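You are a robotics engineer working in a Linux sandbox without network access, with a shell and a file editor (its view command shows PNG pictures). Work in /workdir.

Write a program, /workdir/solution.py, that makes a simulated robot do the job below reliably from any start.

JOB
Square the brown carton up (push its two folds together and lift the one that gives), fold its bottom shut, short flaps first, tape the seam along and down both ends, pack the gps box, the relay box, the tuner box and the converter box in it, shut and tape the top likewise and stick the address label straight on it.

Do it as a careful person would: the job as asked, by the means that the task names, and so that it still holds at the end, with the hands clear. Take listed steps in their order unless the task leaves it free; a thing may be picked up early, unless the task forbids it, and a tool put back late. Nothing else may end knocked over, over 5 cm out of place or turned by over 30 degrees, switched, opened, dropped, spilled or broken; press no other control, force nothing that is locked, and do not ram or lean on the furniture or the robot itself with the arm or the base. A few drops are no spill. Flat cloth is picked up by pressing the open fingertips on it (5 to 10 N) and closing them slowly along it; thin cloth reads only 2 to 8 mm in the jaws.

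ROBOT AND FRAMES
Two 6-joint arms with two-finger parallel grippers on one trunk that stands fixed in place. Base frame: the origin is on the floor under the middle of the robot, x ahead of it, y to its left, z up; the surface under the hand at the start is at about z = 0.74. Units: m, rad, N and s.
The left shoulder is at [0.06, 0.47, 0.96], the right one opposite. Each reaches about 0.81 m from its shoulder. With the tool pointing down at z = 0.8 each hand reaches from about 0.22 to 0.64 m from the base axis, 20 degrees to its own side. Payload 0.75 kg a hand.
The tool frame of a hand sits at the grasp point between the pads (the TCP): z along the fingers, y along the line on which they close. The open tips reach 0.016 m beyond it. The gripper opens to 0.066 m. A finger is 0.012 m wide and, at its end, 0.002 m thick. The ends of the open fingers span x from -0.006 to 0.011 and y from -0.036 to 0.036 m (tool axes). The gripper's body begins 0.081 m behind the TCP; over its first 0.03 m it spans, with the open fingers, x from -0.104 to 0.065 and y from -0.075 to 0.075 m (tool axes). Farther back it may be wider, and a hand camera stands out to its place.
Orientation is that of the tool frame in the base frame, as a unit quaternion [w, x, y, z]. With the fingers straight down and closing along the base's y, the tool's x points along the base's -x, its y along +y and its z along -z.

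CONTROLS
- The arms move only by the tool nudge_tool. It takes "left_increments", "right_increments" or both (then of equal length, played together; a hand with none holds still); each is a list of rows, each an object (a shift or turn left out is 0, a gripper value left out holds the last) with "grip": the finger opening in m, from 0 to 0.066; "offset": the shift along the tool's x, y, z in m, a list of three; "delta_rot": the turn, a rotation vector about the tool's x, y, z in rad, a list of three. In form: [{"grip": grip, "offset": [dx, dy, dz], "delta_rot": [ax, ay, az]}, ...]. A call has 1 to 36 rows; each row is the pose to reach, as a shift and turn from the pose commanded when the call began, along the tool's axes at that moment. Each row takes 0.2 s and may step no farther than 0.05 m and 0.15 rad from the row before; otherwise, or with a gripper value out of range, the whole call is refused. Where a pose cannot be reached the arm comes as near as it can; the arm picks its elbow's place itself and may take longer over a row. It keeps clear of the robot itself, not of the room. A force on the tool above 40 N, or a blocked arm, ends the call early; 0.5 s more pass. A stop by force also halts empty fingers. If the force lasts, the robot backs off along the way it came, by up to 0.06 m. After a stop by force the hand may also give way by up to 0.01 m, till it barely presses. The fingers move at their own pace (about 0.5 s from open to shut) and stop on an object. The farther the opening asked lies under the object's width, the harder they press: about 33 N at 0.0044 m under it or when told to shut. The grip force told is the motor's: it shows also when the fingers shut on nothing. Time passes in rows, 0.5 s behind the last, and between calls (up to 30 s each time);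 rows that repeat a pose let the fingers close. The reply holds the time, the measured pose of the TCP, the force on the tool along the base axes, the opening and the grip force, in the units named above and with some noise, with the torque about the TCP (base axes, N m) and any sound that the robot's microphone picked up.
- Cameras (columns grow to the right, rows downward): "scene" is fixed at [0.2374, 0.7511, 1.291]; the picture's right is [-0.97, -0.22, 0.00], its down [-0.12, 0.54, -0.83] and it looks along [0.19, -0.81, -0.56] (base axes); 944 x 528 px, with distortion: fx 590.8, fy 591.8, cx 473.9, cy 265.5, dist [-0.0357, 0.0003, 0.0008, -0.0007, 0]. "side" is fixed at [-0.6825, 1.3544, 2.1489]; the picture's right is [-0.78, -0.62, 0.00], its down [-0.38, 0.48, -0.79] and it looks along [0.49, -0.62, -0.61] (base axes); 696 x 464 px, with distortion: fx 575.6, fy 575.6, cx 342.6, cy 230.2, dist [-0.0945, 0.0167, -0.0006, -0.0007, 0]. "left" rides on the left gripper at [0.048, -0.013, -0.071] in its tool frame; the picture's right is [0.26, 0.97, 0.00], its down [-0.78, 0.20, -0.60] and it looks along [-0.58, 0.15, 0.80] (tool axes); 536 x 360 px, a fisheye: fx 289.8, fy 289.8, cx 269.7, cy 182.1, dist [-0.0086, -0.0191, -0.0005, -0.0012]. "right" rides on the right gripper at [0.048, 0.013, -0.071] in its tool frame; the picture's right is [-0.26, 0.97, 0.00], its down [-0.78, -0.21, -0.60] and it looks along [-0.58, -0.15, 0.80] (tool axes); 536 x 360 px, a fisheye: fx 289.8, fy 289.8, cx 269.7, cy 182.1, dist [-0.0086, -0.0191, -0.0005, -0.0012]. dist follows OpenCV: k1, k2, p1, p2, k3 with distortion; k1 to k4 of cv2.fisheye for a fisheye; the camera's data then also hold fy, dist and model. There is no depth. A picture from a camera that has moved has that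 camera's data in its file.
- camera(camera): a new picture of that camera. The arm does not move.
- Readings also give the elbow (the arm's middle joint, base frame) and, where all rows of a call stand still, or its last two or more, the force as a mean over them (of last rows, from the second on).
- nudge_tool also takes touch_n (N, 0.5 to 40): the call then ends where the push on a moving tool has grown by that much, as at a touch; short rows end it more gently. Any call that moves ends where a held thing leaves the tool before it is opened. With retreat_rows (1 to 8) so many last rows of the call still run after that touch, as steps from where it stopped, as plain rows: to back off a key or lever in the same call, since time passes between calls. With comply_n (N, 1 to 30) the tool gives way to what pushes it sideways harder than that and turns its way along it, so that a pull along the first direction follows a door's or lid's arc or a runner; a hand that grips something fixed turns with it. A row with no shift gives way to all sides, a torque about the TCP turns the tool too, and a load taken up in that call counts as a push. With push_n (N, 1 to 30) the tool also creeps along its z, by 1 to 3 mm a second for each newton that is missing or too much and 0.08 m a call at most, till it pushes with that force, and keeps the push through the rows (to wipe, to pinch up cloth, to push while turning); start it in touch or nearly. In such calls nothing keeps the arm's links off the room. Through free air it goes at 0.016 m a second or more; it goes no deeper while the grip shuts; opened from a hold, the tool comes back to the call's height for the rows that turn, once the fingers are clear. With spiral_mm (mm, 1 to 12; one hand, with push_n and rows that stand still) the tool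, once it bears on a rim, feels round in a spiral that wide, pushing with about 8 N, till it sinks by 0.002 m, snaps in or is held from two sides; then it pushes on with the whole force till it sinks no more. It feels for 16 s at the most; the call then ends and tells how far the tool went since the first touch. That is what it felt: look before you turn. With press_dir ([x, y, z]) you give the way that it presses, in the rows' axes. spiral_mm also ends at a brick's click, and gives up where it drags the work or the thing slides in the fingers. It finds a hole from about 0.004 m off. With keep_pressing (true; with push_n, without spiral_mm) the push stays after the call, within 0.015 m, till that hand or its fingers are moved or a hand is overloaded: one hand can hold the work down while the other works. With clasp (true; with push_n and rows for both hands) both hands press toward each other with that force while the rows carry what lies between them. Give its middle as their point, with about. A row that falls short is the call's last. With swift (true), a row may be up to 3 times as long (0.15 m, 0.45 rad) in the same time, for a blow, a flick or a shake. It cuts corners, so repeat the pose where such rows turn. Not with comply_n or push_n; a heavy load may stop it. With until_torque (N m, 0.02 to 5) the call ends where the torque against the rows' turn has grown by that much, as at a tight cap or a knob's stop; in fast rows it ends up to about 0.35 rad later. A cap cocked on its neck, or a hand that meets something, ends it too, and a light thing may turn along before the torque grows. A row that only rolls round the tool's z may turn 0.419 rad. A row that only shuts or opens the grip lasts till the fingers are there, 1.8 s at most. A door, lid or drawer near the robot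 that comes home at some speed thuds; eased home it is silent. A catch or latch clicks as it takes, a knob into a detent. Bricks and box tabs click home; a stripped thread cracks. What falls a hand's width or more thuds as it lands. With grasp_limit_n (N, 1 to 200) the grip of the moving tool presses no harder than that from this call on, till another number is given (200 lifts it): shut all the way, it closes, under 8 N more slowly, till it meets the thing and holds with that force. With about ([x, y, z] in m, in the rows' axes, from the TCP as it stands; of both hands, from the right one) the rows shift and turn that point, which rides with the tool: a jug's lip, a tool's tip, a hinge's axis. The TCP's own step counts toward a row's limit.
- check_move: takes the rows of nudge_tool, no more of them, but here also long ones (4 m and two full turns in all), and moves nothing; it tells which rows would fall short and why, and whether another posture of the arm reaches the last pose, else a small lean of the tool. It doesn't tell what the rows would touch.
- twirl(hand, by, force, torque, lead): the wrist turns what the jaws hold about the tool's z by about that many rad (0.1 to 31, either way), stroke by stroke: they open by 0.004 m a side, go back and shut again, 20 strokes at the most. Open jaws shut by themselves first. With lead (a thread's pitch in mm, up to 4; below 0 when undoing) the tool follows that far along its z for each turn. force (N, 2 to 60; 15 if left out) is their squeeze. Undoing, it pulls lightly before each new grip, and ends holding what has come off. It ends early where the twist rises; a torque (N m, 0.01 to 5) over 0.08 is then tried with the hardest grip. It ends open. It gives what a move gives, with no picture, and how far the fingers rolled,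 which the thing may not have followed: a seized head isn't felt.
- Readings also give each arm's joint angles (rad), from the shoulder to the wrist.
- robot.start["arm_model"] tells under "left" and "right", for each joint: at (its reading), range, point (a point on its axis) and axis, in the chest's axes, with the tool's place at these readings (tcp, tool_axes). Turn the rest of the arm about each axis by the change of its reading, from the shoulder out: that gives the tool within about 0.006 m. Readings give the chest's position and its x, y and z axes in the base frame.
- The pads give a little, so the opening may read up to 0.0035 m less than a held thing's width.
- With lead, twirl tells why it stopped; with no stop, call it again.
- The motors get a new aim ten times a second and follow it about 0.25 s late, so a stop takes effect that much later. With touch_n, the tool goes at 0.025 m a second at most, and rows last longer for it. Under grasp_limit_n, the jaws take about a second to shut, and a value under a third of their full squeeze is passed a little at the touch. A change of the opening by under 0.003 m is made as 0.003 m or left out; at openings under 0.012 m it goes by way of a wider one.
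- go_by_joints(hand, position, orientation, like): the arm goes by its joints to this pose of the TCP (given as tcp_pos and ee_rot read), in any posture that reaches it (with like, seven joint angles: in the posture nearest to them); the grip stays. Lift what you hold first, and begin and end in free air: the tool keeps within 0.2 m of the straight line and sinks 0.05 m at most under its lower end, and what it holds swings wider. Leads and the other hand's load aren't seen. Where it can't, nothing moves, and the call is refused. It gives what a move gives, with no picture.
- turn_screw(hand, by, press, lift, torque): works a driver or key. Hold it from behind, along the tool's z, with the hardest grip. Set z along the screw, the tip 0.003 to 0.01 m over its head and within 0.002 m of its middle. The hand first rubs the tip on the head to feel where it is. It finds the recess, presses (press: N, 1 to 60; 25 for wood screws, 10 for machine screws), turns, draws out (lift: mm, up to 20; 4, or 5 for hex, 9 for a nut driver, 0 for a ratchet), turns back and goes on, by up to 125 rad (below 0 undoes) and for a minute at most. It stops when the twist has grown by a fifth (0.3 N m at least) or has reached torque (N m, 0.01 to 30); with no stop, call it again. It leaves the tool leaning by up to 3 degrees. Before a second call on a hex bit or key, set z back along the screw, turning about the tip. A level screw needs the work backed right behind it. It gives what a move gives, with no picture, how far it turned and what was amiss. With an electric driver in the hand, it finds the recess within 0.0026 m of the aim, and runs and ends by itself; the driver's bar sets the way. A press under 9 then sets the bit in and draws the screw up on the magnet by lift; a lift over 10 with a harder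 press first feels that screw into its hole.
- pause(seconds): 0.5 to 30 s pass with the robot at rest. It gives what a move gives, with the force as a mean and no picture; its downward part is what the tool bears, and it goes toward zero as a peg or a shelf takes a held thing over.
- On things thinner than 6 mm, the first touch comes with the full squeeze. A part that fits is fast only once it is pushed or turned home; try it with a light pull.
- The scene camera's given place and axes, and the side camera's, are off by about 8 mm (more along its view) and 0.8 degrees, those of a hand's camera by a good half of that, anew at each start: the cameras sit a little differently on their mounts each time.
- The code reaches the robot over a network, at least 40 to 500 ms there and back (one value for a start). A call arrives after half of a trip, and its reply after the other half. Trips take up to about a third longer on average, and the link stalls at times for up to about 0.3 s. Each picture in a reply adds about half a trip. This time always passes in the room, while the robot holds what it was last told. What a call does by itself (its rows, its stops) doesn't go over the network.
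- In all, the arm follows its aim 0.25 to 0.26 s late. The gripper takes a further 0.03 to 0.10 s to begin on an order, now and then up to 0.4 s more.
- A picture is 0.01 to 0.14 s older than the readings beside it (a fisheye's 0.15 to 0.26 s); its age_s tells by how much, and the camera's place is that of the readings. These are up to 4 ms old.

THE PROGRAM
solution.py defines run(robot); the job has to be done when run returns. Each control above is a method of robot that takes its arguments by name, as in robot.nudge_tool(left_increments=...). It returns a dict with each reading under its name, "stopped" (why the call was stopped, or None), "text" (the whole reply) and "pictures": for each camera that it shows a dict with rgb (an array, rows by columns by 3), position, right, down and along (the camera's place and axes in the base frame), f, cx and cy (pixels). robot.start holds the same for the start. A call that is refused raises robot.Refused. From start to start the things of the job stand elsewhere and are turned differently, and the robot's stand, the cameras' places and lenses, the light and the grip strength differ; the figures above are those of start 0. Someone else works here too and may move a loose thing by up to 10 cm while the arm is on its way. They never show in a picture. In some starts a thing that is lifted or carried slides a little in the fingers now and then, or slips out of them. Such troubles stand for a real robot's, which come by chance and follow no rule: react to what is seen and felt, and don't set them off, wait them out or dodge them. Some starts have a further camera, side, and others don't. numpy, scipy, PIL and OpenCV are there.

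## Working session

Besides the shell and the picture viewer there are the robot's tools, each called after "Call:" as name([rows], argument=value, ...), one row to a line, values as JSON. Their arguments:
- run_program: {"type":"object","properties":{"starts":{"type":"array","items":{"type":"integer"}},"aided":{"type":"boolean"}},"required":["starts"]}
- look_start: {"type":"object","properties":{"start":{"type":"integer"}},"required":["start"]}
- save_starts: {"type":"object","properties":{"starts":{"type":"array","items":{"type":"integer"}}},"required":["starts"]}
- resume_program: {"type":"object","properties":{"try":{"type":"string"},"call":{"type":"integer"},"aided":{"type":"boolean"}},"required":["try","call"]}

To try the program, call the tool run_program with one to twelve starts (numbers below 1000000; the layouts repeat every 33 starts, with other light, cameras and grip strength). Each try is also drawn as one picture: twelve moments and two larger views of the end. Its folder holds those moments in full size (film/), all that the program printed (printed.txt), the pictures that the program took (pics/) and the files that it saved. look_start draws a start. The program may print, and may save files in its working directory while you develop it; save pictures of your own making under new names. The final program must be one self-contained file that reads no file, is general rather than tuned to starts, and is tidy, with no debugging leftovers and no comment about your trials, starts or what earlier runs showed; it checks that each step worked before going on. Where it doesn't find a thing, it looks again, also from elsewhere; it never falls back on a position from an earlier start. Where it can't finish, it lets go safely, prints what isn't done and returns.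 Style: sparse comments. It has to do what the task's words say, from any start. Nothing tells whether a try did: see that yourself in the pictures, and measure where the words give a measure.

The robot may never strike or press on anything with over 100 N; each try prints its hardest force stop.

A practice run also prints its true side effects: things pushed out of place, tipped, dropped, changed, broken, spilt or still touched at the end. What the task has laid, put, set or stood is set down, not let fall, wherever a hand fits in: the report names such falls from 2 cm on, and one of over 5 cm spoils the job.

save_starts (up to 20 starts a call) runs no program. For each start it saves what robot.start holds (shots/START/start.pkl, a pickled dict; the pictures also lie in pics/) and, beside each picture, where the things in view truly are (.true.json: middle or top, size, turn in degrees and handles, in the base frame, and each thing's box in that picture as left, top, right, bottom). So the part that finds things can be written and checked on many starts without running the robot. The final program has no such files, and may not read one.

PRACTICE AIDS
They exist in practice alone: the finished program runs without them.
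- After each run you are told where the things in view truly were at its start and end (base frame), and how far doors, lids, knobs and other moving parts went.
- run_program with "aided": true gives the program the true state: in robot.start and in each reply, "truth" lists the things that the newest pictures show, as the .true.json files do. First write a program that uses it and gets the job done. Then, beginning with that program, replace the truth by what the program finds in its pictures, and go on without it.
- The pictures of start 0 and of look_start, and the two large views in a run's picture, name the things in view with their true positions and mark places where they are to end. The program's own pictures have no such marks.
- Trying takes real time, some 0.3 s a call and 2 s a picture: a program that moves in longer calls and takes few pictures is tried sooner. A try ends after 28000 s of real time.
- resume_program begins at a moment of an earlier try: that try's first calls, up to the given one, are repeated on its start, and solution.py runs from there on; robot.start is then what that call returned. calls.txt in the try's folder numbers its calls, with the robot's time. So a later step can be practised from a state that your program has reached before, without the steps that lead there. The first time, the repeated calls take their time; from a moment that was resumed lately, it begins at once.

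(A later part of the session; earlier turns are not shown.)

Call:
run_program(starts=[54,55,56,57,58,59,60,61,62,63], aided=true)

```text
start 54: the program ran to its end; ended at 994 s after 511 calls; force stops 0; side effects: none; picture: runs/142_start54/film.png
truly, at the start (base frame, m): brown carton middle [0.41, 0.03, 0.742], turned -74.0 degrees; gps box middle [0.347, 0.33, 0.76], turned -21.0 degrees; brown carton inside top [0.368, 0.018, 0.818], turned -74.0 degrees; relay box middle [0.434, 0.306, 0.757], turned -21.0 degrees; tuner box middle [0.387, 0.446, 0.756], turned -21.0 degrees; converter box middle [0.477, 0.42, 0.762], turned -21.0 degrees; address label middle [0.346, -0.498, 0.815], turned -72.0 degrees; brown carton front bottom flap middle [0.325, 0.006, 0.742], turned to 0.0 degrees (shut 90.0, open 0.0); brown carton left bottom flap middle [0.319, 0.041, 0.748], turned to 0.0 degrees (shut 90.0, open 0.0); brown carton back bottom flap middle [0.367, -0.138, 0.751], turned to 0.0 degrees (shut 90.0, open 0.0); brown carton left wall middle [0.401, 0.064, 0.748], turned to 2.0 degrees (shut 90.0, open 0.0); brown carton back wall middle [0.452, -0.114, 0.751], turned to 178.0 degrees (shut 90.0, open 0.0); black order tray middle [0.413, 0.378, 0.747], turned -21.0 degrees; brown carton front top flap middle [0.496, 0.055, 0.742], turned to 0.0 degrees (shut 90.0, open 0.0); brown carton left top flap middle [0.482, 0.088, 0.748], turned to 0.0 degrees (shut 90.0, open 0.0); brown carton back top flap middle [0.538, -0.089, 0.751], turned to 0.0 degrees (shut 90.0, open 0.0)
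truly, at the end (base frame, m): brown carton middle [0.448, -0.004, 0.792], turned -46.0 degrees; gps box middle [0.425, -0.03, 0.759], turned 45.0 degrees; brown carton inside top [0.393, -0.057, 0.748], turned -46.0 degrees; relay box middle [0.368, 0.006, 0.76], turned 134.0 degrees; tuner box middle [0.446, -0.085, 0.759], turned -44.0 degrees; converter box middle [0.414, -0.03, 0.793], turned -46.0 degrees; address label middle [0.409, -0.037, 0.845], turned 45.0 degrees; brown carton left top flap middle [0.342, -0.004, 0.835], turned to 96.6 degrees (shut 90.0, open 0.0); brown carton back top flap middle [0.365, -0.084, 0.843], turned to 90.7 degrees (shut 90.0, open 0.0); brown carton left wall middle [0.316, 0.024, 0.792], turned to 89.9 degrees (shut 90.0, open 0.0); brown carton front top flap middle [0.421, -0.031, 0.843], turned to 90.7 degrees (shut 90.0, open 0.0); brown carton back wall middle [0.337, -0.11, 0.792], turned to 90.1 degrees (shut 90.0, open 0.0); brown carton right top flap middle [0.444, -0.111, 0.835], turned to 96.5 degrees (shut 90.0, open 0.0); brown carton left bottom flap middle [0.342, -0.004, 0.745], turned to 89.7 degrees (shut 90.0, open 0.0); brown carton right wall middle [0.47, -0.138, 0.792], turned to 89.9 degrees (shut 90.0, open 0.0); brown carton back bottom flap middle [0.365, -0.084, 0.742], turned to 90.0 degrees (shut 90.0, open 0.0)
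truly, parts that move: brown carton front bottom flap turns from 90 (shut) to 0 (open) degrees: 0 at the start, -1.2 to 90.7 on the way, 90 at the end; brown carton left bottom flap turns from 90 (shut) to 0 (open) degrees: 0 at the start, -0.7 to 149.7 on the way, 89.7 at the end; brown carton back bottom flap turns from 90 (shut) to 0 (open) degrees: 0 at the start, 0 to 90.7 on the way, 90 at the end; brown carton left wall turns from 90 (shut) to 0 (open) degrees: 2 at the start, 2 to 135 on the way, 89.9 at the end; brown carton back wall turns from 90 (shut) to 0 (open) degrees: 178 at the start, 45 to 178 on the way, 90.1 at the end; brown carton front top flap turns from 90 (shut) to 0 (open) degrees: 0 at the start, -1.2 to 90.9 on the way, 90.7 at the end; brown carton left top flap turns from 90 (shut) to 0 (open) degrees: 0 at the start, -1.3 to 149 on the way, 96.6 at the end; brown carton back top flap turns from 90 (shut) to 0 (open) degrees: 0 at the start, -0.2 to 91 on the way, 90.7 at the end

start 55: the program ran to its end; ended at 989 s after 486 calls; force stops 0; side effects: none; picture: runs/142_start55/film.png
truly, at the start (base frame, m): brown carton middle [0.362, 0.055, 0.742], turned -78.0 degrees; gps box middle [0.452, 0.472, 0.76], turned -164.0 degrees; brown carton inside top [0.318, 0.045, 0.818], turned -78.0 degrees; relay box middle [0.368, 0.439, 0.757], turned -164.0 degrees; tuner box middle [0.49, 0.355, 0.756], turned -164.0 degrees; converter box middle [0.403, 0.322, 0.762], turned -164.0 degrees; address label middle [0.338, -0.482, 0.815], turned -121.0 degrees; brown carton front bottom flap middle [0.275, 0.036, 0.742], turned to 0.0 degrees (shut 90.0, open 0.0); brown carton left bottom flap middle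 [0.272, 0.071, 0.748], turned to 0.0 degrees (shut 90.0, open 0.0); brown carton back bottom flap middle [0.306, -0.11, 0.751], turned to 0.0 degrees (shut 90.0, open 0.0); brown carton left wall middle [0.355, 0.089, 0.748], turned to 2.0 degrees (shut 90.0, open 0.0); brown carton back wall middle [0.393, -0.092, 0.751], turned to 178.0 degrees (shut 90.0, open 0.0); brown carton left top flap middle [0.438, 0.107, 0.748], turned to 0.0 degrees (shut 90.0, open 0.0); brown carton front top flap middle [0.449, 0.073, 0.742], turned to 0.0 degrees (shut 90.0, open 0.0); brown carton back top flap middle [0.48, -0.073, 0.751], turned to 0.0 degrees (shut 90.0, open 0.0); black order tray middle [0.429, 0.394, 0.747], turned -164.0 degrees
truly, at the end (base frame, m): brown carton middle [0.435, 0.001, 0.792], turned -46.0 degrees; gps box middle [0.413, -0.027, 0.759], turned -135.0 degrees; brown carton inside top [0.38, -0.052, 0.748], turned -46.0 degrees; relay box middle [0.36, 0.011, 0.76], turned -44.0 degrees; tuner box middle [0.425, -0.082, 0.759], turned -46.0 degrees; converter box middle [0.403, -0.031, 0.793], turned -46.0 degrees; address label middle [0.401, -0.031, 0.845], turned 44.0 degrees; brown carton left top flap middle [0.329, 0.001, 0.835], turned to 96.0 degrees (shut 90.0, open 0.0); brown carton back top flap middle [0.353, -0.08, 0.843], turned to 90.4 degrees (shut 90.0, open 0.0); brown carton left wall middle [0.302, 0.028, 0.792], turned to 89.5 degrees (shut 90.0, open 0.0); brown carton front top flap middle [0.408, -0.025, 0.843], turned to 90.7 degrees (shut 90.0, open 0.0); brown carton back wall middle [0.325, -0.106, 0.792], turned to 90.5 degrees (shut 90.0, open 0.0); brown carton right top flap middle [0.431, -0.106, 0.836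], turned to 95.1 degrees (shut 90.0, open 0.0); brown carton left bottom flap middle [0.329, 0.0, 0.745], turned to 89.7 degrees (shut 90.0, open 0.0); brown carton right wall middle [0.458, -0.133, 0.792], turned to 89.5 degrees (shut 90.0, open 0.0); brown carton back bottom flap middle [0.353, -0.08, 0.742], turned to 90.0 degrees (shut 90.0, open 0.0)
truly, parts that move: brown carton front bottom flap turns from 90 (shut) to 0 (open) degrees: 0 at the start, -0.2 to 90.9 on the way, 90 at the end; brown carton left bottom flap turns from 90 (shut) to 0 (open) degrees: 0 at the start, 0 to 149.6 on the way, 89.7 at the end; brown carton back bottom flap turns from 90 (shut) to 0 (open) degrees: 0 at the start, -1.6 to 91 on the way, 90 at the end; brown carton left wall turns from 90 (shut) to 0 (open) degrees: 2 at the start, 2 to 135 on the way, 89.5 at the end; brown carton back wall turns from 90 (shut) to 0 (open) degrees: 178 at the start, 45 to 178 on the way, 90.5 at the end; brown carton left top flap turns from 90 (shut) to 0 (open) degrees: 0 at the start, -0.1 to 148.9 on the way, 96 at the end; brown carton front top flap turns from 90 (shut) to 0 (open) degrees: 0 at the start, -1.6 to 90.8 on the way, 90.7 at the end; brown carton back top flap turns from 90 (shut) to 0 (open) degrees: 0 at the start, -0.6 to 90.8 on the way, 90.4 at the end

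start 56: the program ran to its end; ended at 515 s after 260 calls; force stops 0; side effects: none; picture: runs/142_start56/film.png
truly, at the start (base frame, m): brown carton middle [0.362, 0.028, 0.742], turned -66.0 degrees; gps box middle [0.419, 0.431, 0.76], turned -136.0 degrees; brown carton inside top [0.321, 0.01, 0.818], turned -66.0 degrees; relay box middle [0.36, 0.363, 0.757], turned -136.0 degrees; tuner box middle [0.507, 0.345, 0.756], turned -136.0 degrees; converter box middle [0.445, 0.275, 0.762], turned -136.0 degrees; address label middle [0.327, -0.485, 0.815], turned -113.0 degrees; brown carton back bottom flap middle [0.342, -0.145, 0.751], turned to 0.0 degrees (shut 90.0, open 0.0); brown carton back wall middle [0.423, -0.109, 0.751], turned to 178.0 degrees (shut 90.0, open 0.0); brown carton front bottom flap middle [0.281, -0.008, 0.742], turned to 0.0 degrees (shut 90.0, open 0.0); brown carton left bottom flap middle [0.27, 0.026, 0.748], turned to 0.0 degrees (shut 90.0, open 0.0); brown carton left wall middle [0.348, 0.06, 0.748], turned to 2.0 degrees (shut 90.0, open 0.0); black order tray middle [0.434, 0.351, 0.747], turned -136.0 degrees; brown carton back top flap middle [0.504, -0.073, 0.751], turned to 0.0 degrees (shut 90.0, open 0.0); brown carton front top flap middle [0.444, 0.064, 0.742], turned to 0.0 degrees (shut 90.0, open 0.0); brown carton right top flap middle [0.515, -0.107, 0.744], turned to -0.0 degrees (shut 90.0, open 0.0)
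truly, at the end (base frame, m): brown carton middle [0.271, -0.088, 0.866], turned -74.0 degrees; gps box middle [0.419, 0.431, 0.76], turned -136.0 degrees; brown carton inside top [0.345, -0.067, 0.911], turned -74.0 degrees; relay box middle [0.36, 0.363, 0.757], turned -136.0 degrees; tuner box middle [0.507, 0.345, 0.756], turned -136.0 degrees; converter box middle [0.445, 0.275, 0.762], turned -136.0 degrees; address label middle [0.327, -0.485, 0.815], turned -113.0 degrees; brown carton left bottom flap middle [0.324, 0.002, 0.912], turned to 91.7 degrees (shut 90.0, open 0.0); brown carton left wall middle [0.315, 0.039, 0.866], turned to 88.5 degrees (shut 90.0, open 0.0); brown carton front bottom flap middle [0.307, -0.077, 0.917], turned to 90.4 degrees (shut 90.0, open 0.0); brown carton right bottom flap middle [0.366, -0.139, 0.911], turned to 93.4 degrees (shut 90.0, open 0.0); brown carton back bottom flap middle [0.383, -0.06, 0.917], turned to 90.5 degrees (shut 90.0, open 0.0); brown carton right wall middle [0.376, -0.176, 0.866], turned to 88.5 degrees (shut 90.0, open 0.0); brown carton left top flap middle [0.315, 0.039, 0.782], turned to 0.0 degrees (shut 90.0, open 0.0); brown carton back wall middle [0.42, -0.049, 0.866], turned to 91.5 degrees (shut 90.0, open 0.0); brown carton front top flap middle [0.272, -0.088, 0.778], turned to 1.2 degrees (shut 90.0, open 0.0)
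truly, parts that move: brown carton back bottom flap turns from 90 (shut) to 0 (open) degrees: 0 at the start, -0.8 to 90.6 on the way, 90.5 at the end; brown carton back wall turns from 90 (shut) to 0 (open) degrees: 178 at the start, 45 to 178 on the way, 91.5 at the end; brown carton front bottom flap turns from 90 (shut) to 0 (open) degrees: 0 at the start, 0 to 90.5 on the way, 90.4 at the end; brown carton left bottom flap turns from 90 (shut) to 0 (open) degrees: 0 at the start, 0 to 150.8 on the way, 91.7 at the end; brown carton left wall turns from 90 (shut) to 0 (open) degrees: 2 at the start, 2 to 135 on the way, 88.5 at the end; brown carton back top flap turns from 90 (shut) to 0 (open) degrees: 0 at the start, 0 to 4.2 on the way, 2 at the end; brown carton front top flap turns from 90 (shut) to 0 (open) degrees: 0 at the start, -1.1 to 1.9 on the way, 1.2 at the end; brown carton right top flap turns from 90 (shut) to 0 (open) degrees: -0 at the start, -0 to -0 on the way, 0 at the end
   find lying carton: TAPED BOTTOM (258 .21 .83) (883 .34 .88 .77) err 3,-6,1 -1.0
seen taped bottom [260 t515] l0,0,0 F-2,4,-2 r1,0,1 F3,2,2 |
['465,run', '1855,run', '1805,turn_over', '1111,advance'] <run_path>.Failed: no lying carton came of the taped bottom

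start 57: the program ran to its end; ended at 513 s after 232 calls; force stops 0; side effects: none; picture: runs/142_start57/film.png
truly, at the start (base frame, m): brown carton middle [0.49, 0.032, 0.742], turned -100.0 degrees; gps box middle [0.468, 0.458, 0.76], turned -107.0 degrees; brown carton inside top [0.446, 0.039, 0.818], turned -100.0 degrees; relay box middle [0.449, 0.37, 0.757], turned -107.0 degrees; tuner box middle [0.586, 0.425, 0.756], turned -107.0 degrees; converter box middle [0.566, 0.334, 0.762], turned -107.0 degrees; address label middle [0.401, -0.503, 0.815], turned -95.0 degrees; brown carton left bottom flap middle [0.412, 0.081, 0.748], turned to 0.0 degrees (shut 90.0, open 0.0); brown carton back bottom flap middle [0.377, -0.101, 0.751], turned to 0.0 degrees (shut 90.0, open 0.0); brown carton right bottom flap middle [0.375, -0.136, 0.744], turned to -0.0 degrees (shut 90.0, open 0.0); brown carton front bottom flap middle [0.403, 0.047, 0.742], turned to 0.0 degrees (shut 90.0, open 0.0); brown carton left wall middle [0.496, 0.066, 0.748], turned to 2.0 degrees (shut 90.0, open 0.0); black order tray middle [0.52, 0.396, 0.747], turned -107.0 degrees; brown carton back wall middle [0.465, -0.116, 0.751], turned to 178.0 degrees (shut 90.0, open 0.0); brown carton left top flap middle [0.58, 0.052, 0.748], turned to 0.0 degrees (shut 90.0, open 0.0); brown carton front top flap middle [0.578, 0.016, 0.742], turned to 0.0 degrees (shut 90.0, open 0.0)
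truly, at the end (base frame, m): brown carton middle [0.726, 0.011, 0.792], turned -83.0 degrees; gps box middle [0.468, 0.458, 0.76], turned -107.0 degrees; brown carton inside top [0.65, 0.002, 0.748], turned -83.0 degrees; relay box middle [0.449, 0.37, 0.757], turned -107.0 degrees; tuner box middle [0.586, 0.425, 0.756], turned -107.0 degrees; converter box middle [0.566, 0.334, 0.762], turned -107.0 degrees; address label middle [0.401, -0.503, 0.815], turned -95.0 degrees; brown carton back top flap middle [0.574, -0.003, 0.881], turned to 1.0 degrees (shut 90.0, open 0.0); brown carton left top flap middle [0.637, 0.115, 0.877], turned to -0.6 degrees (shut 90.0, open 0.0)
truly, parts that move: brown carton left bottom flap turns from 90 (shut) to 0 (open) degrees: 0 at the start, -0.1 to 150.7 on the way, 90 at the end; brown carton back bottom flap turns from 90 (shut) to 0 (open) degrees: 0 at the start, -0.6 to 90.5 on the way, 90.3 at the end; brown carton right bottom flap turns from 90 (shut) to 0 (open) degrees: -0 at the start, -1.3 to 149.1 on the way, 90.5 at the end; brown carton front bottom flap turns from 90 (shut) to 0 (open) degrees: 0 at the start, 0 to 90.4 on the way, 90.3 at the end; brown carton left wall turns from 90 (shut) to 0 (open) degrees: 2 at the start, 2 to 135 on the way, 91.6 at the end; brown carton back wall turns from 90 (shut) to 0 (open) degrees: 178 at the start, 45 to 178 on the way, 88.4 at the end; brown carton left top flap turns from 90 (shut) to 0 (open) degrees: 0 at the start, -0.6 to 0.1 on the way, -0.6 at the end; brown carton front top flap turns from 90 (shut) to 0 (open) degrees: 0 at the start, -1 to 2.6 on the way, 0.9 at the end
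   find lying carton: NONE (89 .09 .96) (-147 .09 .80 .09) err 22,12,5 -22.2 TRULY open carton FAR
   find lying carton: NONE (100 .12 .90) (133 .19 .89 .01) err -176,-134,7 -88.3 TRULY open carton FAR
['465,run', '1855,run', '1805,turn_over', '1109,advance', '1071,inspect', '1054,seek'] <run_path>.Failed: the lying carton is not to be seen

start 58: the program ran to its end; ended at 1069 s after 478 calls; force stops 0; side effects: none; picture: runs/142_start58/film.png
truly, at the start (base frame, m): brown carton middle [0.404, 0.039, 0.742], turned -77.0 degrees; gps box middle [0.396, 0.326, 0.76], turned -20.0 degrees; brown carton inside top [0.36, 0.028, 0.818], turned -77.0 degrees; relay box middle [0.483, 0.303, 0.757], turned -20.0 degrees; tuner box middle [0.436, 0.443, 0.756], turned -20.0 degrees; converter box middle [0.526, 0.417, 0.762], turned -20.0 degrees; address label middle [0.377, -0.506, 0.815], turned -72.0 degrees; brown carton front bottom flap middle [0.317, 0.018, 0.742], turned to 0.0 degrees (shut 90.0, open 0.0); brown carton back bottom flap middle [0.352, -0.128, 0.751], turned to 0.0 degrees (shut 90.0, open 0.0); brown carton left bottom flap middle [0.313, 0.053, 0.748], turned to 0.0 degrees (shut 90.0, open 0.0); brown carton back wall middle [0.438, -0.107, 0.751], turned to 178.0 degrees (shut 90.0, open 0.0); brown carton left wall middle [0.396, 0.073, 0.748], turned to 2.0 degrees (shut 90.0, open 0.0); brown carton front top flap middle [0.49, 0.059, 0.742], turned to 0.0 degrees (shut 90.0, open 0.0); brown carton back top flap middle [0.525, -0.087, 0.751], turned to 0.0 degrees (shut 90.0, open 0.0); brown carton left top flap middle [0.478, 0.092, 0.748], turned to 0.0 degrees (shut 90.0, open 0.0); black order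 tray middle [0.462, 0.375, 0.747], turned -20.0 degrees
truly, at the end (base frame, m): brown carton middle [0.442, 0.003, 0.792], turned -42.0 degrees; gps box middle [0.418, -0.023, 0.759], turned 48.0 degrees; brown carton inside top [0.39, -0.053, 0.748], turned -42.0 degrees; relay box middle [0.359, 0.008, 0.76], turned 138.0 degrees; tuner box middle [0.44, -0.079, 0.759], turned -45.0 degrees; converter box middle [0.412, -0.028, 0.793], turned -42.0 degrees; address label middle [0.405, -0.028, 0.845], turned 48.0 degrees; brown carton left top flap middle [0.334, -0.003, 0.838], turned to 91.4 degrees (shut 90.0, open 0.0); brown carton back top flap middle [0.361, -0.079, 0.843], turned to 90.1 degrees (shut 90.0, open 0.0); brown carton left wall middle [0.306, 0.023, 0.792], turned to 91.4 degrees (shut 90.0, open 0.0); brown carton front top flap middle [0.416, -0.025, 0.843], turned to 90.4 degrees (shut 90.0, open 0.0); brown carton back wall middle [0.336, -0.108, 0.792], turned to 88.6 degrees (shut 90.0, open 0.0); brown carton right top flap middle [0.444, -0.101, 0.837], turned to 93.0 degrees (shut 90.0, open 0.0); brown carton left bottom flap middle [0.334, -0.003, 0.745], turned to 89.7 degrees (shut 90.0, open 0.0); brown carton right wall middle [0.471, -0.128, 0.792], turned to 91.4 degrees (shut 90.0, open 0.0); brown carton back bottom flap middle [0.361, -0.079, 0.742], turned to 90.0 degrees (shut 90.0, open 0.0)
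truly, parts that move: brown carton front bottom flap turns from 90 (shut) to 0 (open) degrees: 0 at the start, -0.2 to 90.4 on the way, 90 at the end; brown carton back bottom flap turns from 90 (shut) to 0 (open) degrees: 0 at the start, -0.1 to 90.5 on the way, 90 at the end; brown carton left bottom flap turns from 90 (shut) to 0 (open) degrees: 0 at the start, 0 to 150.9 on the way, 89.7 at the end; brown carton back wall turns from 90 (shut) to 0 (open) degrees: 178 at the start, 45 to 178 on the way, 88.6 at the end; brown carton left wall turns from 90 (shut) to 0 (open) degrees: 2 at the start, 2 to 135 on the way, 91.4 at the end; brown carton front top flap turns from 90 (shut) to 0 (open) degrees: 0 at the start, -1.8 to 90.5 on the way, 90.4 at the end; brown carton back top flap turns from 90 (shut) to 0 (open) degrees: 0 at the start, -1.1 to 90.4 on the way, 90.1 at the end; brown carton left top flap turns from 90 (shut) to 0 (open) degrees: 0 at the start, 0 to 149.1 on the way, 91.4 at the end

start 59: the program ran to its end; ended at 1164 s after 573 calls; force stops 0; side effects: none; picture: runs/142_start59/film.png
truly, at the start (base frame, m): brown carton middle [0.402, 0.056, 0.742], turned -92.0 degrees; gps box middle [0.503, 0.367, 0.76], turned 132.0 degrees; brown carton inside top [0.357, 0.057, 0.818], turned -92.0 degrees; relay box middle [0.436, 0.428, 0.757], turned 132.0 degrees; tuner box middle [0.414, 0.282, 0.756], turned 132.0 degrees; converter box middle [0.346, 0.346, 0.762], turned 132.0 degrees; address label middle [0.336, -0.515, 0.815], turned -97.0 degrees; brown carton back bottom flap middle [0.308, -0.091, 0.751], turned to 0.0 degrees (shut 90.0, open 0.0); brown carton back wall middle [0.397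, -0.094, 0.751], turned to 178.0 degrees (shut 90.0, open 0.0); brown carton front bottom flap middle [0.313, 0.059, 0.742], turned to 0.0 degrees (shut 90.0, open 0.0); brown carton left bottom flap middle [0.318, 0.094, 0.748], turned to 0.0 degrees (shut 90.0, open 0.0); brown carton left wall middle [0.403, 0.091, 0.748], turned to 2.0 degrees (shut 90.0, open 0.0); brown carton back top flap middle [0.486, -0.097, 0.751], turned to 0.0 degrees (shut 90.0, open 0.0); brown carton front top flap middle [0.49, 0.053, 0.742], turned to 0.0 degrees (shut 90.0, open 0.0); brown carton left top flap middle [0.488, 0.088, 0.748], turned to 0.0 degrees (shut 90.0, open 0.0); black order tray middle [0.422, 0.354, 0.747], turned 132.0 degrees
truly, at the end (base frame, m): brown carton middle [0.448, -0.003, 0.792], turned -45.0 degrees; gps box middle [0.423, -0.032, 0.759], turned -135.0 degrees; brown carton inside top [0.394, -0.057, 0.748], turned -45.0 degrees; relay box middle [0.372, 0.002, 0.76], turned 137.0 degrees; tuner box middle [0.447, -0.085, 0.759], turned 134.0 degrees; converter box middle [0.418, -0.036, 0.793], turned 135.0 degrees; address label middle [0.415, -0.038, 0.845], turned 46.0 degrees; brown carton left top flap middle [0.343, -0.006, 0.837], turned to 93.5 degrees (shut 90.0, open 0.0); brown carton back top flap middle [0.368, -0.086, 0.843], turned to 90.2 degrees (shut 90.0, open 0.0); brown carton left wall middle [0.316, 0.021, 0.792], turned to 89.1 degrees (shut 90.0, open 0.0); brown carton front top flap middle [0.421, -0.03, 0.843], turned to 90.5 degrees (shut 90.0, open 0.0); brown carton back wall middle [0.341, -0.113, 0.792], turned to 90.9 degrees (shut 90.0, open 0.0); brown carton right top flap middle [0.446, -0.111,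 0.838], turned to 92.4 degrees (shut 90.0, open 0.0); brown carton left bottom flap middle [0.343, -0.006, 0.745], turned to 89.7 degrees (shut 90.0, open 0.0); brown carton right wall middle [0.474, -0.138, 0.792], turned to 89.1 degrees (shut 90.0, open 0.0); brown carton back bottom flap middle [0.368, -0.086, 0.742], turned to 90.0 degrees (shut 90.0, open 0.0)
truly, parts that move: brown carton back bottom flap turns from 90 (shut) to 0 (open) degrees: 0 at the start, -0.9 to 90.6 on the way, 90 at the end; brown carton back wall turns from 90 (shut) to 0 (open) degrees: 178 at the start, 45 to 178 on the way, 90.9 at the end; brown carton front bottom flap turns from 90 (shut) to 0 (open) degrees: 0 at the start, 0 to 90.6 on the way, 90 at the end; brown carton left bottom flap turns from 90 (shut) to 0 (open) degrees: 0 at the start, 0 to 150.5 on the way, 89.7 at the end; brown carton left wall turns from 90 (shut) to 0 (open) degrees: 2 at the start, 2 to 135 on the way, 89.1 at the end; brown carton back top flap turns from 90 (shut) to 0 (open) degrees: 0 at the start, -0.3 to 90.5 on the way, 90.2 at the end; brown carton front top flap turns from 90 (shut) to 0 (open) degrees: 0 at the start, -1.7 to 90.6 on the way, 90.5 at the end; brown carton left top flap turns from 90 (shut) to 0 (open) degrees: 0 at the start, 0 to 148.4 on the way, 93.5 at the end

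start 60: the program ran to its end; ended at 1021 s after 476 calls; force stops 0; side effects: none; picture: runs/142_start60/film.png
truly, at the start (base frame, m): brown carton middle [0.348, 0.038, 0.742], turned -92.0 degrees; gps box middle [0.332, 0.311, 0.76], turned -10.0 degrees; brown carton inside top [0.304, 0.039, 0.818], turned -92.0 degrees; relay box middle [0.422, 0.303, 0.757], turned -10.0 degrees; tuner box middle [0.351, 0.433, 0.756], turned -10.0 degrees; converter box middle [0.443, 0.424, 0.762], turned -10.0 degrees; address label middle [0.332, -0.503, 0.815], turned -86.0 degrees; brown carton back wall middle [0.344, -0.112, 0.751], turned to 178.0 degrees (shut 90.0, open 0.0); brown carton left wall middle [0.349, 0.073, 0.748], turned to 2.0 degrees (shut 90.0, open 0.0); brown carton back top flap middle [0.433, -0.115, 0.751], turned to 0.0 degrees (shut 90.0, open 0.0); brown carton back bottom flap middle [0.255, -0.11, 0.751], turned to 0.0 degrees (shut 90.0, open 0.0); brown carton front top flap middle [0.437, 0.035, 0.742], turned to 0.0 degrees (shut 90.0, open 0.0); brown carton front bottom flap middle [0.26, 0.04, 0.742], turned to 0.0 degrees (shut 90.0, open 0.0); brown carton left top flap middle [0.434, 0.07, 0.748], turned to 0.0 degrees (shut 90.0, open 0.0); brown carton left bottom flap middle [0.265, 0.075, 0.748], turned to 0.0 degrees (shut 90.0, open 0.0); black order tray middle [0.388, 0.37, 0.747], turned -10.0 degrees
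truly, at the end (base frame, m): brown carton middle [0.442, 0.003, 0.792], turned -42.0 degrees; gps box middle [0.415, -0.027, 0.759], turned 49.0 degrees; brown carton inside top [0.391, -0.055, 0.748], turned -42.0 degrees; relay box middle [0.361, 0.004, 0.76], turned 140.0 degrees; tuner box middle [0.444, -0.081, 0.759], turned -44.0 degrees; converter box middle [0.411, -0.03, 0.793], turned -41.0 degrees; address label middle [0.413, -0.028, 0.845], turned 48.0 degrees; brown carton left top flap middle [0.334, -0.005, 0.838], turned to 92.0 degrees (shut 90.0, open 0.0); brown carton back top flap middle [0.363, -0.081, 0.843], turned to 90.2 degrees (shut 90.0, open 0.0); brown carton left wall middle [0.307, 0.021, 0.792], turned to 91.2 degrees (shut 90.0, open 0.0); brown carton front top flap middle [0.417, -0.026, 0.843], turned to 90.5 degrees (shut 90.0, open 0.0); brown carton back wall middle [0.338, -0.11, 0.792], turned to 88.8 degrees (shut 90.0, open 0.0); brown carton right top flap middle [0.446, -0.102, 0.837], turned to 93.8 degrees (shut 90.0, open 0.0); brown carton left bottom flap middle [0.335, -0.005, 0.745], turned to 89.7 degrees (shut 90.0, open 0.0); brown carton right wall middle [0.474, -0.128, 0.792], turned to 91.2 degrees (shut 90.0, open 0.0); brown carton back bottom flap middle [0.363, -0.081, 0.742], turned to 90.0 degrees (shut 90.0, open 0.0)
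truly, parts that move: brown carton back wall turns from 90 (shut) to 0 (open) degrees: 178 at the start, 45 to 178 on the way, 88.8 at the end; brown carton left wall turns from 90 (shut) to 0 (open) degrees: 2 at the start, 2 to 135 on the way, 91.2 at the end; brown carton back top flap turns from 90 (shut) to 0 (open) degrees: 0 at the start, -0.7 to 90.5 on the way, 90.2 at the end; brown carton back bottom flap turns from 90 (shut) to 0 (open) degrees: 0 at the start, -0.5 to 90.6 on the way, 90 at the end; brown carton front top flap turns from 90 (shut) to 0 (open) degrees: 0 at the start, -1.7 to 90.6 on the way, 90.5 at the end; brown carton front bottom flap turns from 90 (shut) to 0 (open) degrees: 0 at the start, -0.9 to 90.5 on the way, 90 at the end; brown carton left top flap turns from 90 (shut) to 0 (open) degrees: 0 at the start, -0.8 to 148.3 on the way, 92 at the end; brown carton left bottom flap turns from 90 (shut) to 0 (open) degrees: 0 at the start, 0 to 148.9 on the way, 89.7 at the end

start 61: the program ran to its end; ended at 967 s after 477 calls; force stops 0; side effects: none; picture: runs/142_start61/film.png
truly, at the start (base frame, m): brown carton middle [0.421, -0.009, 0.742], turned -76.0 degrees; gps box middle [0.417, 0.345, 0.76], turned -95.0 degrees; brown carton inside top [0.378, -0.019, 0.818], turned -76.0 degrees; relay box middle [0.417, 0.254, 0.757], turned -95.0 degrees; tuner box middle [0.54, 0.336, 0.756], turned -95.0 degrees; converter box middle [0.538, 0.243, 0.762], turned -95.0 degrees; address label middle [0.384, -0.556, 0.815], turned -79.0 degrees; black order tray middle [0.481, 0.293, 0.747], turned -95.0 degrees; brown carton left bottom flap middle [0.33, 0.005, 0.748], turned to 0.0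 degrees (shut 90.0, open 0.0); brown carton front bottom flap middle [0.335, -0.03, 0.742], turned to 0.0 degrees (shut 90.0, open 0.0); brown carton back bottom flap middle [0.37, -0.175, 0.751], turned to 0.0 degrees (shut 90.0, open 0.0); brown carton left wall middle [0.413, 0.025, 0.748], turned to 2.0 degrees (shut 90.0, open 0.0); brown carton left top flap middle [0.495, 0.045, 0.748], turned to 0.0 degrees (shut 90.0, open 0.0); brown carton back wall middle [0.456, -0.155, 0.751], turned to 178.0 degrees (shut 90.0, open 0.0); brown carton front top flap middle [0.507, 0.012, 0.742], turned to 0.0 degrees (shut 90.0, open 0.0); blue cloth middle [0.781, 0.375, 0.762], its own corners [[0.7, 0.414, 0.749], [0.725, 0.384, 0.741], [0.827, 0.276, 0.741], [0.773, 0.457, 0.746]], 21% lying open
truly, at the end (base frame, m): brown carton middle [0.439, -0.012, 0.792], turned -49.0 degrees; gps box middle [0.413, -0.043, 0.759], turned 41.0 degrees; brown carton inside top [0.381, -0.062, 0.748], turned -49.0 degrees; relay box middle [0.369, 0.0, 0.76], turned -49.0 degrees; tuner box middle [0.437, -0.096, 0.759], turned -49.0 degrees; converter box middle [0.41, -0.046, 0.793], turned -50.0 degrees; address label middle [0.407, -0.045, 0.845], turned 41.0 degrees; brown carton left top flap middle [0.336, -0.007, 0.839], turned to 90.4 degrees (shut 90.0, open 0.0); brown carton back top flap middle [0.356, -0.092, 0.843], turned to 90.1 degrees (shut 90.0, open 0.0); brown carton left wall middle [0.31, 0.02, 0.792], turned to 87.6 degrees (shut 90.0, open 0.0); brown carton front top flap middle [0.41, -0.037, 0.843], turned to 90.3 degrees (shut 90.0, open 0.0); brown carton back wall middle [0.327, -0.117, 0.792], turned to 92.4 degrees (shut 90.0, open 0.0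); brown carton right top flap middle [0.43, -0.121, 0.839], turned to 90.1 degrees (shut 90.0, open 0.0); brown carton left bottom flap middle [0.336, -0.007, 0.745], turned to 89.7 degrees (shut 90.0, open 0.0); brown carton right wall middle [0.456, -0.149, 0.792], turned to 87.6 degrees (shut 90.0, open 0.0); brown carton back bottom flap middle [0.356, -0.092, 0.742], turned to 90.0 degrees (shut 90.0, open 0.0)
truly, parts that move: brown carton left bottom flap turns from 90 (shut) to 0 (open) degrees: 0 at the start, 0 to 147.8 on the way, 89.7 at the end; brown carton front bottom flap turns from 90 (shut) to 0 (open) degrees: 0 at the start, -0.7 to 90.3 on the way, 90 at the end; brown carton back bottom flap turns from 90 (shut) to 0 (open) degrees: 0 at the start, -1.1 to 90.4 on the way, 90 at the end; brown carton left wall turns from 90 (shut) to 0 (open) degrees: 2 at the start, 2 to 135 on the way, 87.6 at the end; brown carton left top flap turns from 90 (shut) to 0 (open) degrees: 0 at the start, 0 to 149.2 on the way, 90.4 at the end; brown carton back wall turns from 90 (shut) to 0 (open) degrees: 178 at the start, 45 to 178 on the way, 92.4 at the end; brown carton front top flap turns from 90 (shut) to 0 (open) degrees: 0 at the start, -1.9 to 90.4 on the way, 90.3 at the end; brown carton back top flap turns from 90 (shut) to 0 (open) degrees: 0 at the start, -0.2 to 90.4 on the way, 90.1 at the end

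start 62: the program ran to its end; ended at 996 s after 481 calls; force stops 0; side effects: none; picture: runs/142_start62/film.png
truly, at the start (base frame, m): brown carton middle [0.458, 0.037, 0.742], turned -90.0 degrees; gps box middle [0.409, 0.355, 0.76], turned -73.0 degrees; brown carton inside top [0.413, 0.037, 0.818], turned -90.0 degrees; relay box middle [0.443, 0.272, 0.757], turned -73.0 degrees; tuner box middle [0.526, 0.394, 0.756], turned -73.0 degrees; converter box middle [0.559, 0.307, 0.762], turned -73.0 degrees; address label middle [0.392, -0.478, 0.815], turned -90.0 degrees; brown carton back bottom flap middle [0.369, -0.113, 0.751], turned to 0.0 degrees (shut 90.0, open 0.0); brown carton front bottom flap middle [0.369, 0.037, 0.742], turned to 0.0 degrees (shut 90.0, open 0.0); brown carton back wall middle [0.458, -0.113, 0.751], turned to 178.0 degrees (shut 90.0, open 0.0); brown carton left bottom flap middle [0.373, 0.072, 0.748], turned to 0.0 degrees (shut 90.0, open 0.0); brown carton left wall middle [0.458, 0.072, 0.748], turned to 2.0 degrees (shut 90.0, open 0.0); brown carton back top flap middle [0.547, -0.113, 0.751], turned to 0.0 degrees (shut 90.0, open 0.0); brown carton front top flap middle [0.547, 0.037, 0.742], turned to 0.0 degrees (shut 90.0, open 0.0); brown carton left top flap middle [0.543, 0.072, 0.748], turned to 0.0 degrees (shut 90.0, open 0.0); black order tray middle [0.487, 0.332, 0.747], turned -73.0 degrees
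truly, at the end (base frame, m): brown carton middle [0.444, 0.007, 0.792], turned -45.0 degrees; gps box middle [0.416, -0.02, 0.759], turned 46.0 degrees; brown carton inside top [0.39, -0.047, 0.748], turned -45.0 degrees; relay box middle [0.363, 0.015, 0.76], turned -41.0 degrees; tuner box middle [0.442, -0.076, 0.759], turned -45.0 degrees; converter box middle [0.412, -0.023, 0.793], turned -44.0 degrees; address label middle [0.407, -0.026, 0.845], turned 46.0 degrees; brown carton left top flap middle [0.337, 0.005, 0.836], turned to 94.1 degrees (shut 90.0, open 0.0); brown carton back top flap middle [0.362, -0.074, 0.843], turned to 90.4 degrees (shut 90.0, open 0.0); brown carton left wall middle [0.31, 0.032, 0.792], turned to 90.3 degrees (shut 90.0, open 0.0); brown carton front top flap middle [0.417, -0.02, 0.843], turned to 90.6 degrees (shut 90.0, open 0.0); brown carton back wall middle [0.335, -0.101, 0.792], turned to 89.7 degrees (shut 90.0, open 0.0); brown carton right top flap middle [0.442, -0.099, 0.836], turned to 95.0 degrees (shut 90.0, open 0.0); brown carton left bottom flap middle [0.337, 0.005, 0.745], turned to 89.7 degrees (shut 90.0, open 0.0); brown carton right wall middle [0.469, -0.126, 0.792], turned to 90.3 degrees (shut 90.0, open 0.0); brown carton back bottom flap middle [0.362, -0.074, 0.742], turned to 90.0 degrees (shut 90.0, open 0.0)
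truly, parts that move: brown carton back bottom flap turns from 90 (shut) to 0 (open) degrees: 0 at the start, -0.6 to 90.8 on the way, 90 at the end; brown carton front bottom flap turns from 90 (shut) to 0 (open) degrees: 0 at the start, 0 to 90.7 on the way, 90 at the end; brown carton back wall turns from 90 (shut) to 0 (open) degrees: 178 at the start, 45 to 178 on the way, 89.7 at the end; brown carton left bottom flap turns from 90 (shut) to 0 (open) degrees: 0 at the start, 0 to 150.5 on the way, 89.7 at the end; brown carton left wall turns from 90 (shut) to 0 (open) degrees: 2 at the start, 2 to 135 on the way, 90.3 at the end; brown carton back top flap turns from 90 (shut) to 0 (open) degrees: 0 at the start, -0.8 to 90.7 on the way, 90.4 at the end; brown carton front top flap turns from 90 (shut) to 0 (open) degrees: 0 at the start, -1.4 to 90.8 on the way, 90.6 at the end; brown carton left top flap turns from 90 (shut) to 0 (open) degrees: 0 at the start, -0.8 to 149 on the way, 94.1 at the end

start 63: the program ran to its end; ended at 1070 s after 510 calls; force stops 0; side effects: none; picture: runs/142_start63/film.png
truly, at the start (base frame, m): brown carton middle [0.404, -0.03, 0.742], turned -76.0 degrees; gps box middle [0.349, 0.276, 0.76], turned -72.0 degrees; brown carton inside top [0.361, -0.041, 0.818], turned -76.0 degrees; relay box middle [0.384, 0.193, 0.757], turned -72.0 degrees; tuner box middle [0.465, 0.317, 0.756], turned -72.0 degrees; converter box middle [0.5, 0.23, 0.762], turned -72.0 degrees; address label middle [0.318, -0.558, 0.815], turned -104.0 degrees; brown carton front bottom flap middle [0.318, -0.052, 0.742], turned to 0.0 degrees (shut 90.0, open 0.0); brown carton left bottom flap middle [0.313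, -0.017, 0.748], turned to 0.0 degrees (shut 90.0, open 0.0); brown carton back bottom flap middle [0.355, -0.197, 0.751], turned to 0.0 degrees (shut 90.0, open 0.0); brown carton left wall middle [0.395, 0.004, 0.748], turned to 2.0 degrees (shut 90.0, open 0.0); brown carton back wall middle [0.441, -0.175, 0.751], turned to 178.0 degrees (shut 90.0, open 0.0); black order tray middle [0.427, 0.254, 0.747], turned -72.0 degrees; brown carton front top flap middle [0.49, -0.008, 0.742], turned to 0.0 degrees (shut 90.0, open 0.0); brown carton left top flap middle [0.477, 0.025, 0.748], turned to 0.0 degrees (shut 90.0, open 0.0); brown carton back top flap middle [0.527, -0.153, 0.751], turned to 0.0 degrees (shut 90.0, open 0.0)
truly, at the end (base frame, m): brown carton middle [0.443, 0.003, 0.792], turned -44.0 degrees; gps box middle [0.412, -0.026, 0.759], turned 47.0 degrees; brown carton inside top [0.39, -0.053, 0.748], turned -44.0 degrees; relay box middle [0.357, 0.005, 0.76], turned -43.0 degrees; tuner box middle [0.443, -0.079, 0.759], turned -43.0 degrees; converter box middle [0.409, -0.03, 0.793], turned -43.0 degrees; address label middle [0.412, -0.03, 0.845], turned 46.0 degrees; brown carton left top flap middle [0.336, -0.001, 0.837], turned to 92.9 degrees (shut 90.0, open 0.0); brown carton back top flap middle [0.362, -0.079, 0.843], turned to 90.2 degrees (shut 90.0, open 0.0); brown carton left wall middle [0.309, 0.026, 0.792], turned to 90.6 degrees (shut 90.0, open 0.0); brown carton front top flap middle [0.417, -0.025, 0.843], turned to 90.5 degrees (shut 90.0, open 0.0); brown carton back wall middle [0.335, -0.107, 0.792], turned to 89.4 degrees (shut 90.0, open 0.0); brown carton right top flap middle [0.442, -0.103, 0.837], turned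 to 94.0 degrees (shut 90.0, open 0.0); brown carton left bottom flap middle [0.336, -0.001, 0.745], turned to 89.7 degrees (shut 90.0, open 0.0); brown carton right wall middle [0.469, -0.13, 0.792], turned to 90.6 degrees (shut 90.0, open 0.0); brown carton back bottom flap middle [0.362, -0.079, 0.742], turned to 90.0 degrees (shut 90.0, open 0.0)
truly, parts that move: brown carton front bottom flap turns from 90 (shut) to 0 (open) degrees: 0 at the start, -0.4 to 90.7 on the way, 90 at the end; brown carton left bottom flap turns from 90 (shut) to 0 (open) degrees: 0 at the start, -0.6 to 150.1 on the way, 89.7 at the end; brown carton back bottom flap turns from 90 (shut) to 0 (open) degrees: 0 at the start, -0.1 to 90.8 on the way, 90 at the end; brown carton left wall turns from 90 (shut) to 0 (open) degrees: 2 at the start, 2 to 135 on the way, 90.6 at the end; brown carton back wall turns from 90 (shut) to 0 (open) degrees: 178 at the start, 45 to 178 on the way, 89.4 at the end; brown carton front top flap turns from 90 (shut) to 0 (open) degrees: 0 at the start, -1.5 to 90.6 on the way, 90.5 at the end; brown carton left top flap turns from 90 (shut) to 0 (open) degrees: 0 at the start, -1 to 149.1 on the way, 92.9 at the end; brown carton back top flap turns from 90 (shut) to 0 (open) degrees: 0 at the start, 0 to 90.6 on the way, 90.2 at the end
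```

```bash
cd /workdir; for s in 54 55 56 57 58 59 60 61 62 63; do echo "== $s"; W=70 C=700 ./lg 142 $s "cover|STOP|Letting|NONE|MOVED|Not done|TRULY|thud"; done
```

```text
== 54
 cover 9999999997899;STOP 327 nudge_tool stopped in row 6 (right hand): the arm was blocked;Letting go: stopped in row 6 (right hand): the arm was blocked (upper ; cover 9999999998799;

== 55
 cover 9999999999999; cover 9999999999999;

== 56
 find label: NONE (234 .10 .96) err 143,-141,-15 35.2 TRULY label FAR; cover 9999999999989;Letting go: left hand out of reach, approached as far as the arm can;Letting go: left hand out of reach, approached as far as the arm can;Letting go: left hand out of reach, approached as far as the arm can;

== 57
 cover 9999999998799; find lying carton: NONE (91 .11 .93) (6 .16 .74 .00) err -44,19,5 -4.; find lying carton: NONE (89 .09 .96) (-147 .09 .80 .09) err 22,12,5 -; find lying carton: NONE (100 .12 .90) (133 .19 .89 .01) err -176,-134;

== 58
 cover 9999999999999; cover 9999999999999;

== 59
 find flat carton: NONE (120 .20 .91) err 2,4,2 0.7 TRULY flat carton; find flat carton: NONE (130 .20 .90) err 2,5,2 0.8 TRULY flat carton; find flat carton: NONE (150 .22 .91) err 2,5,2 1.0 TRULY flat carton; find flat carton: NONE (126 .20 .90) err 2,4,2 0.9 TRULY flat carton;Letting go: the flat carton does not stay where it was seen; find flat carton: NONE (135 .21 .90) err 2,4,1 0.8 TRULY flat carton; find flat carton: NONE (146 .22 .91) err 2,5,2 0.8 TRULY flat carton; find flat carton: NONE (146 .22 .91) err 2,4,2 0.9 TRULY flat carton; find flat carton: NONE (129 .20 .91) err 3,4,2 0.7 TRULY flat carton;Letting go: the flat carton does not stay where it was seen; find flat carton: N

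== 60
 cover 9999999998799; cover 9999999999799;

== 61
 cover 9999999999899; cover 9999999998899;

== 62
 cover 9999999999999; cover 9999999999899;

== 63
 cover 9999999999999;MOVED 325 converter box [0.499, 0.232, 0.762] -71.0 [0.508, 0.237, 0.7;STOP 325 nudge_tool stopped in row 5 (left hand): the held thing left ;Letting go: stopped in row 5 (left hand): the held thing left the tool; cover 9999999999999;
```

```bash
cd /workdir && for s in 56 57 54; do echo "== $s"; sed -n '/== make_bottom/,/== turn_over/p' runs/142_start$s/log.txt | cut -c1-150 | head -24; done
```

```text
== 56
== make_bottom [200 t415] l-1,0,0 F0,-1,-2 r1,0,-2 F-4,-1,-4 |
   find taped bottom: ok (934 .37 .76 .92) err -20,-6,1 -0.6 FAR
seen taped bottom [208 t430] l0,0,1 F-2,4,-1 r2,-1,-1 F2,2,2 | rbf=93 271,-88,866 y-74 t90
EXTRA row 1 (row 1: the arm would meet the robot's body; short by 0.004 m and 0.0 rad)
Letting go: left hand out of reach, approached as far as the arm can
   find lying carton: TAPED BOTTOM (172 .18 .74) (1037 .35 .81 .84) err 3,-6,1 -1.0
seen taped bottom [224 t456] l0,-1,0 F-2,4,-2 r0,0,-1 F0,0,-2 | ftf=1
EXTRA row 1 (row 1: the arm would meet the robot's body; short by 0.008 m and 0.0 rad)
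Letting go: left hand out of reach, approached as far as the arm can
   find lying carton: TAPED BOTTOM (236 .19 .85) (854 .34 .88 .75) err 3,-5,2 -1.0
seen taped bottom [242 t485] l0,-1,-1 F0,3,-2 r1,0,-1 F2,2,1 |
EXTRA row 1 (row 1: the arm would meet the robot's body; short by 0.008 m and 0.0 rad)
Letting go: left hand out of reach, approached as far as the arm can
   find lying carton: TAPED BOTTOM (258 .21 .83) (883 .34 .88 .77) err 3,-6,1 -1.0
seen taped bottom [260 t515] l0,0,0 F-2,4,-2 r1,0,1 F3,2,2 |
['465,run', '1855,run', '1805,turn_over', '1111,advance'] <run_path>.Failed: no lying carton came of the taped bottom
== 57
== make_bottom [203 t451] l3,2,-3 F3,-4,2 r0,2,-4 F-3,-2,-2 |
   find taped bottom: ok (1179 .42 .74 .93) err -29,5,1 -0.2 FAR
seen taped bottom [211 t466] l2,2,0 F-2,4,-2 r2,3,-2 F2,3,2 | lbf=92 306,-91,861 y-79 t88
clasped [216 t480] l0,0,2 F-4,13,3 r-3,1,2 F2,-8,0 | ftf=1 306,-84,861 y-80 t88
turned [217 t483] l9,10,-1 F-3,1,1 r8,-11,-2 F-4,-2,2 | lbf=91 ltf=-1 rbf=90 373,-23,931 y-91 t127
   find lying carton: NONE (91 .11 .93) (6 .16 .74 .00) err -44,19,5 -4.0 TRULY open carton FAR
   find lying carton: NONE (89 .09 .96) (-147 .09 .80 .09) err 22,12,5 -22.2 TRULY open carton FAR
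   find lying carton: NONE (100 .12 .90) (133 .19 .89 .01) err -176,-134,7 -88.3 TRULY open carton FAR
['465,run', '1855,run', '1805,turn_over', '1109,advance', '1071,inspect', '1054,seek'] <run_path>.Failed: the lying carton is not to be seen
== 54
== make_bottom [201 t418] l-7,-3,-4 F1,-3,2 r2,0,0 F-3,-1,-3 |
   find taped bottom: ok (1206 .41 .79 .89) err 1,2,0 0.9
seen taped bottom [209 t433] l-7,-4,-1 F-2,4,-2 r2,0,2 F2,2,2 | ftf=1 rbf=94 317,-85,866 y-78 t90
clasped [214 t446] l1,-1,1 F-4,12,2 r-2,0,0 F0,-10,2 | ftf=0 318,-85,866 y-78 t90
turned [215 t449] l5,2,2 F-5,10,2 r-5,2,2 F-2,-10,1 | lbf=94 368,-40,957 y-83 t163
   find lying carton: ok (603 .36 .95) (168 .20 .87 .00) err -1,4,1 0.7
seen lying carton [222 t462] l2,3,3 F1,-1,-2 r-1,-1,2 F2,3,1 | ktf=1 449,-32,895 y-84 t180
pinched 2.6 2.6 [228 t477] l-1,-1,-4 F-1,3,4 r-2,1,-2 F0,0,3 | ltf=2 rbf=93 449,-32,896 y-84 t180
carried [229 t481] l-1,-1,-3 F-3,4,-2 r-1,1,-1 F-4,-4,-3 | lbf=93 ltf=-1 rtf=1 427,25,862 y-95 t106
foot [230 t483] l0,-2,0 F1,-1,1 r0,1,2 F-1,1,1 | 426,24,832 y-95 t105
rolled [231 t485] l-1,-3,0 F4,-5,1 r1,0,1 F4,5,3 | ltf=-0 rtf=-1 452,23,792 y-95 t90
   find open carton: ok (860 .40 .92) (298 .23 .84) err 1,3,-3 0.5
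seen open carton [238 t493] l-1,-1,-2 F2,-3,1 r-1,1,0 F2,4,1 | rbf=92 454,21,792 y-95 t90
== turn_over [238 t493] l-1,-1,-2 F2,-3,1 r-1,1,0 F2,4,1 |
```

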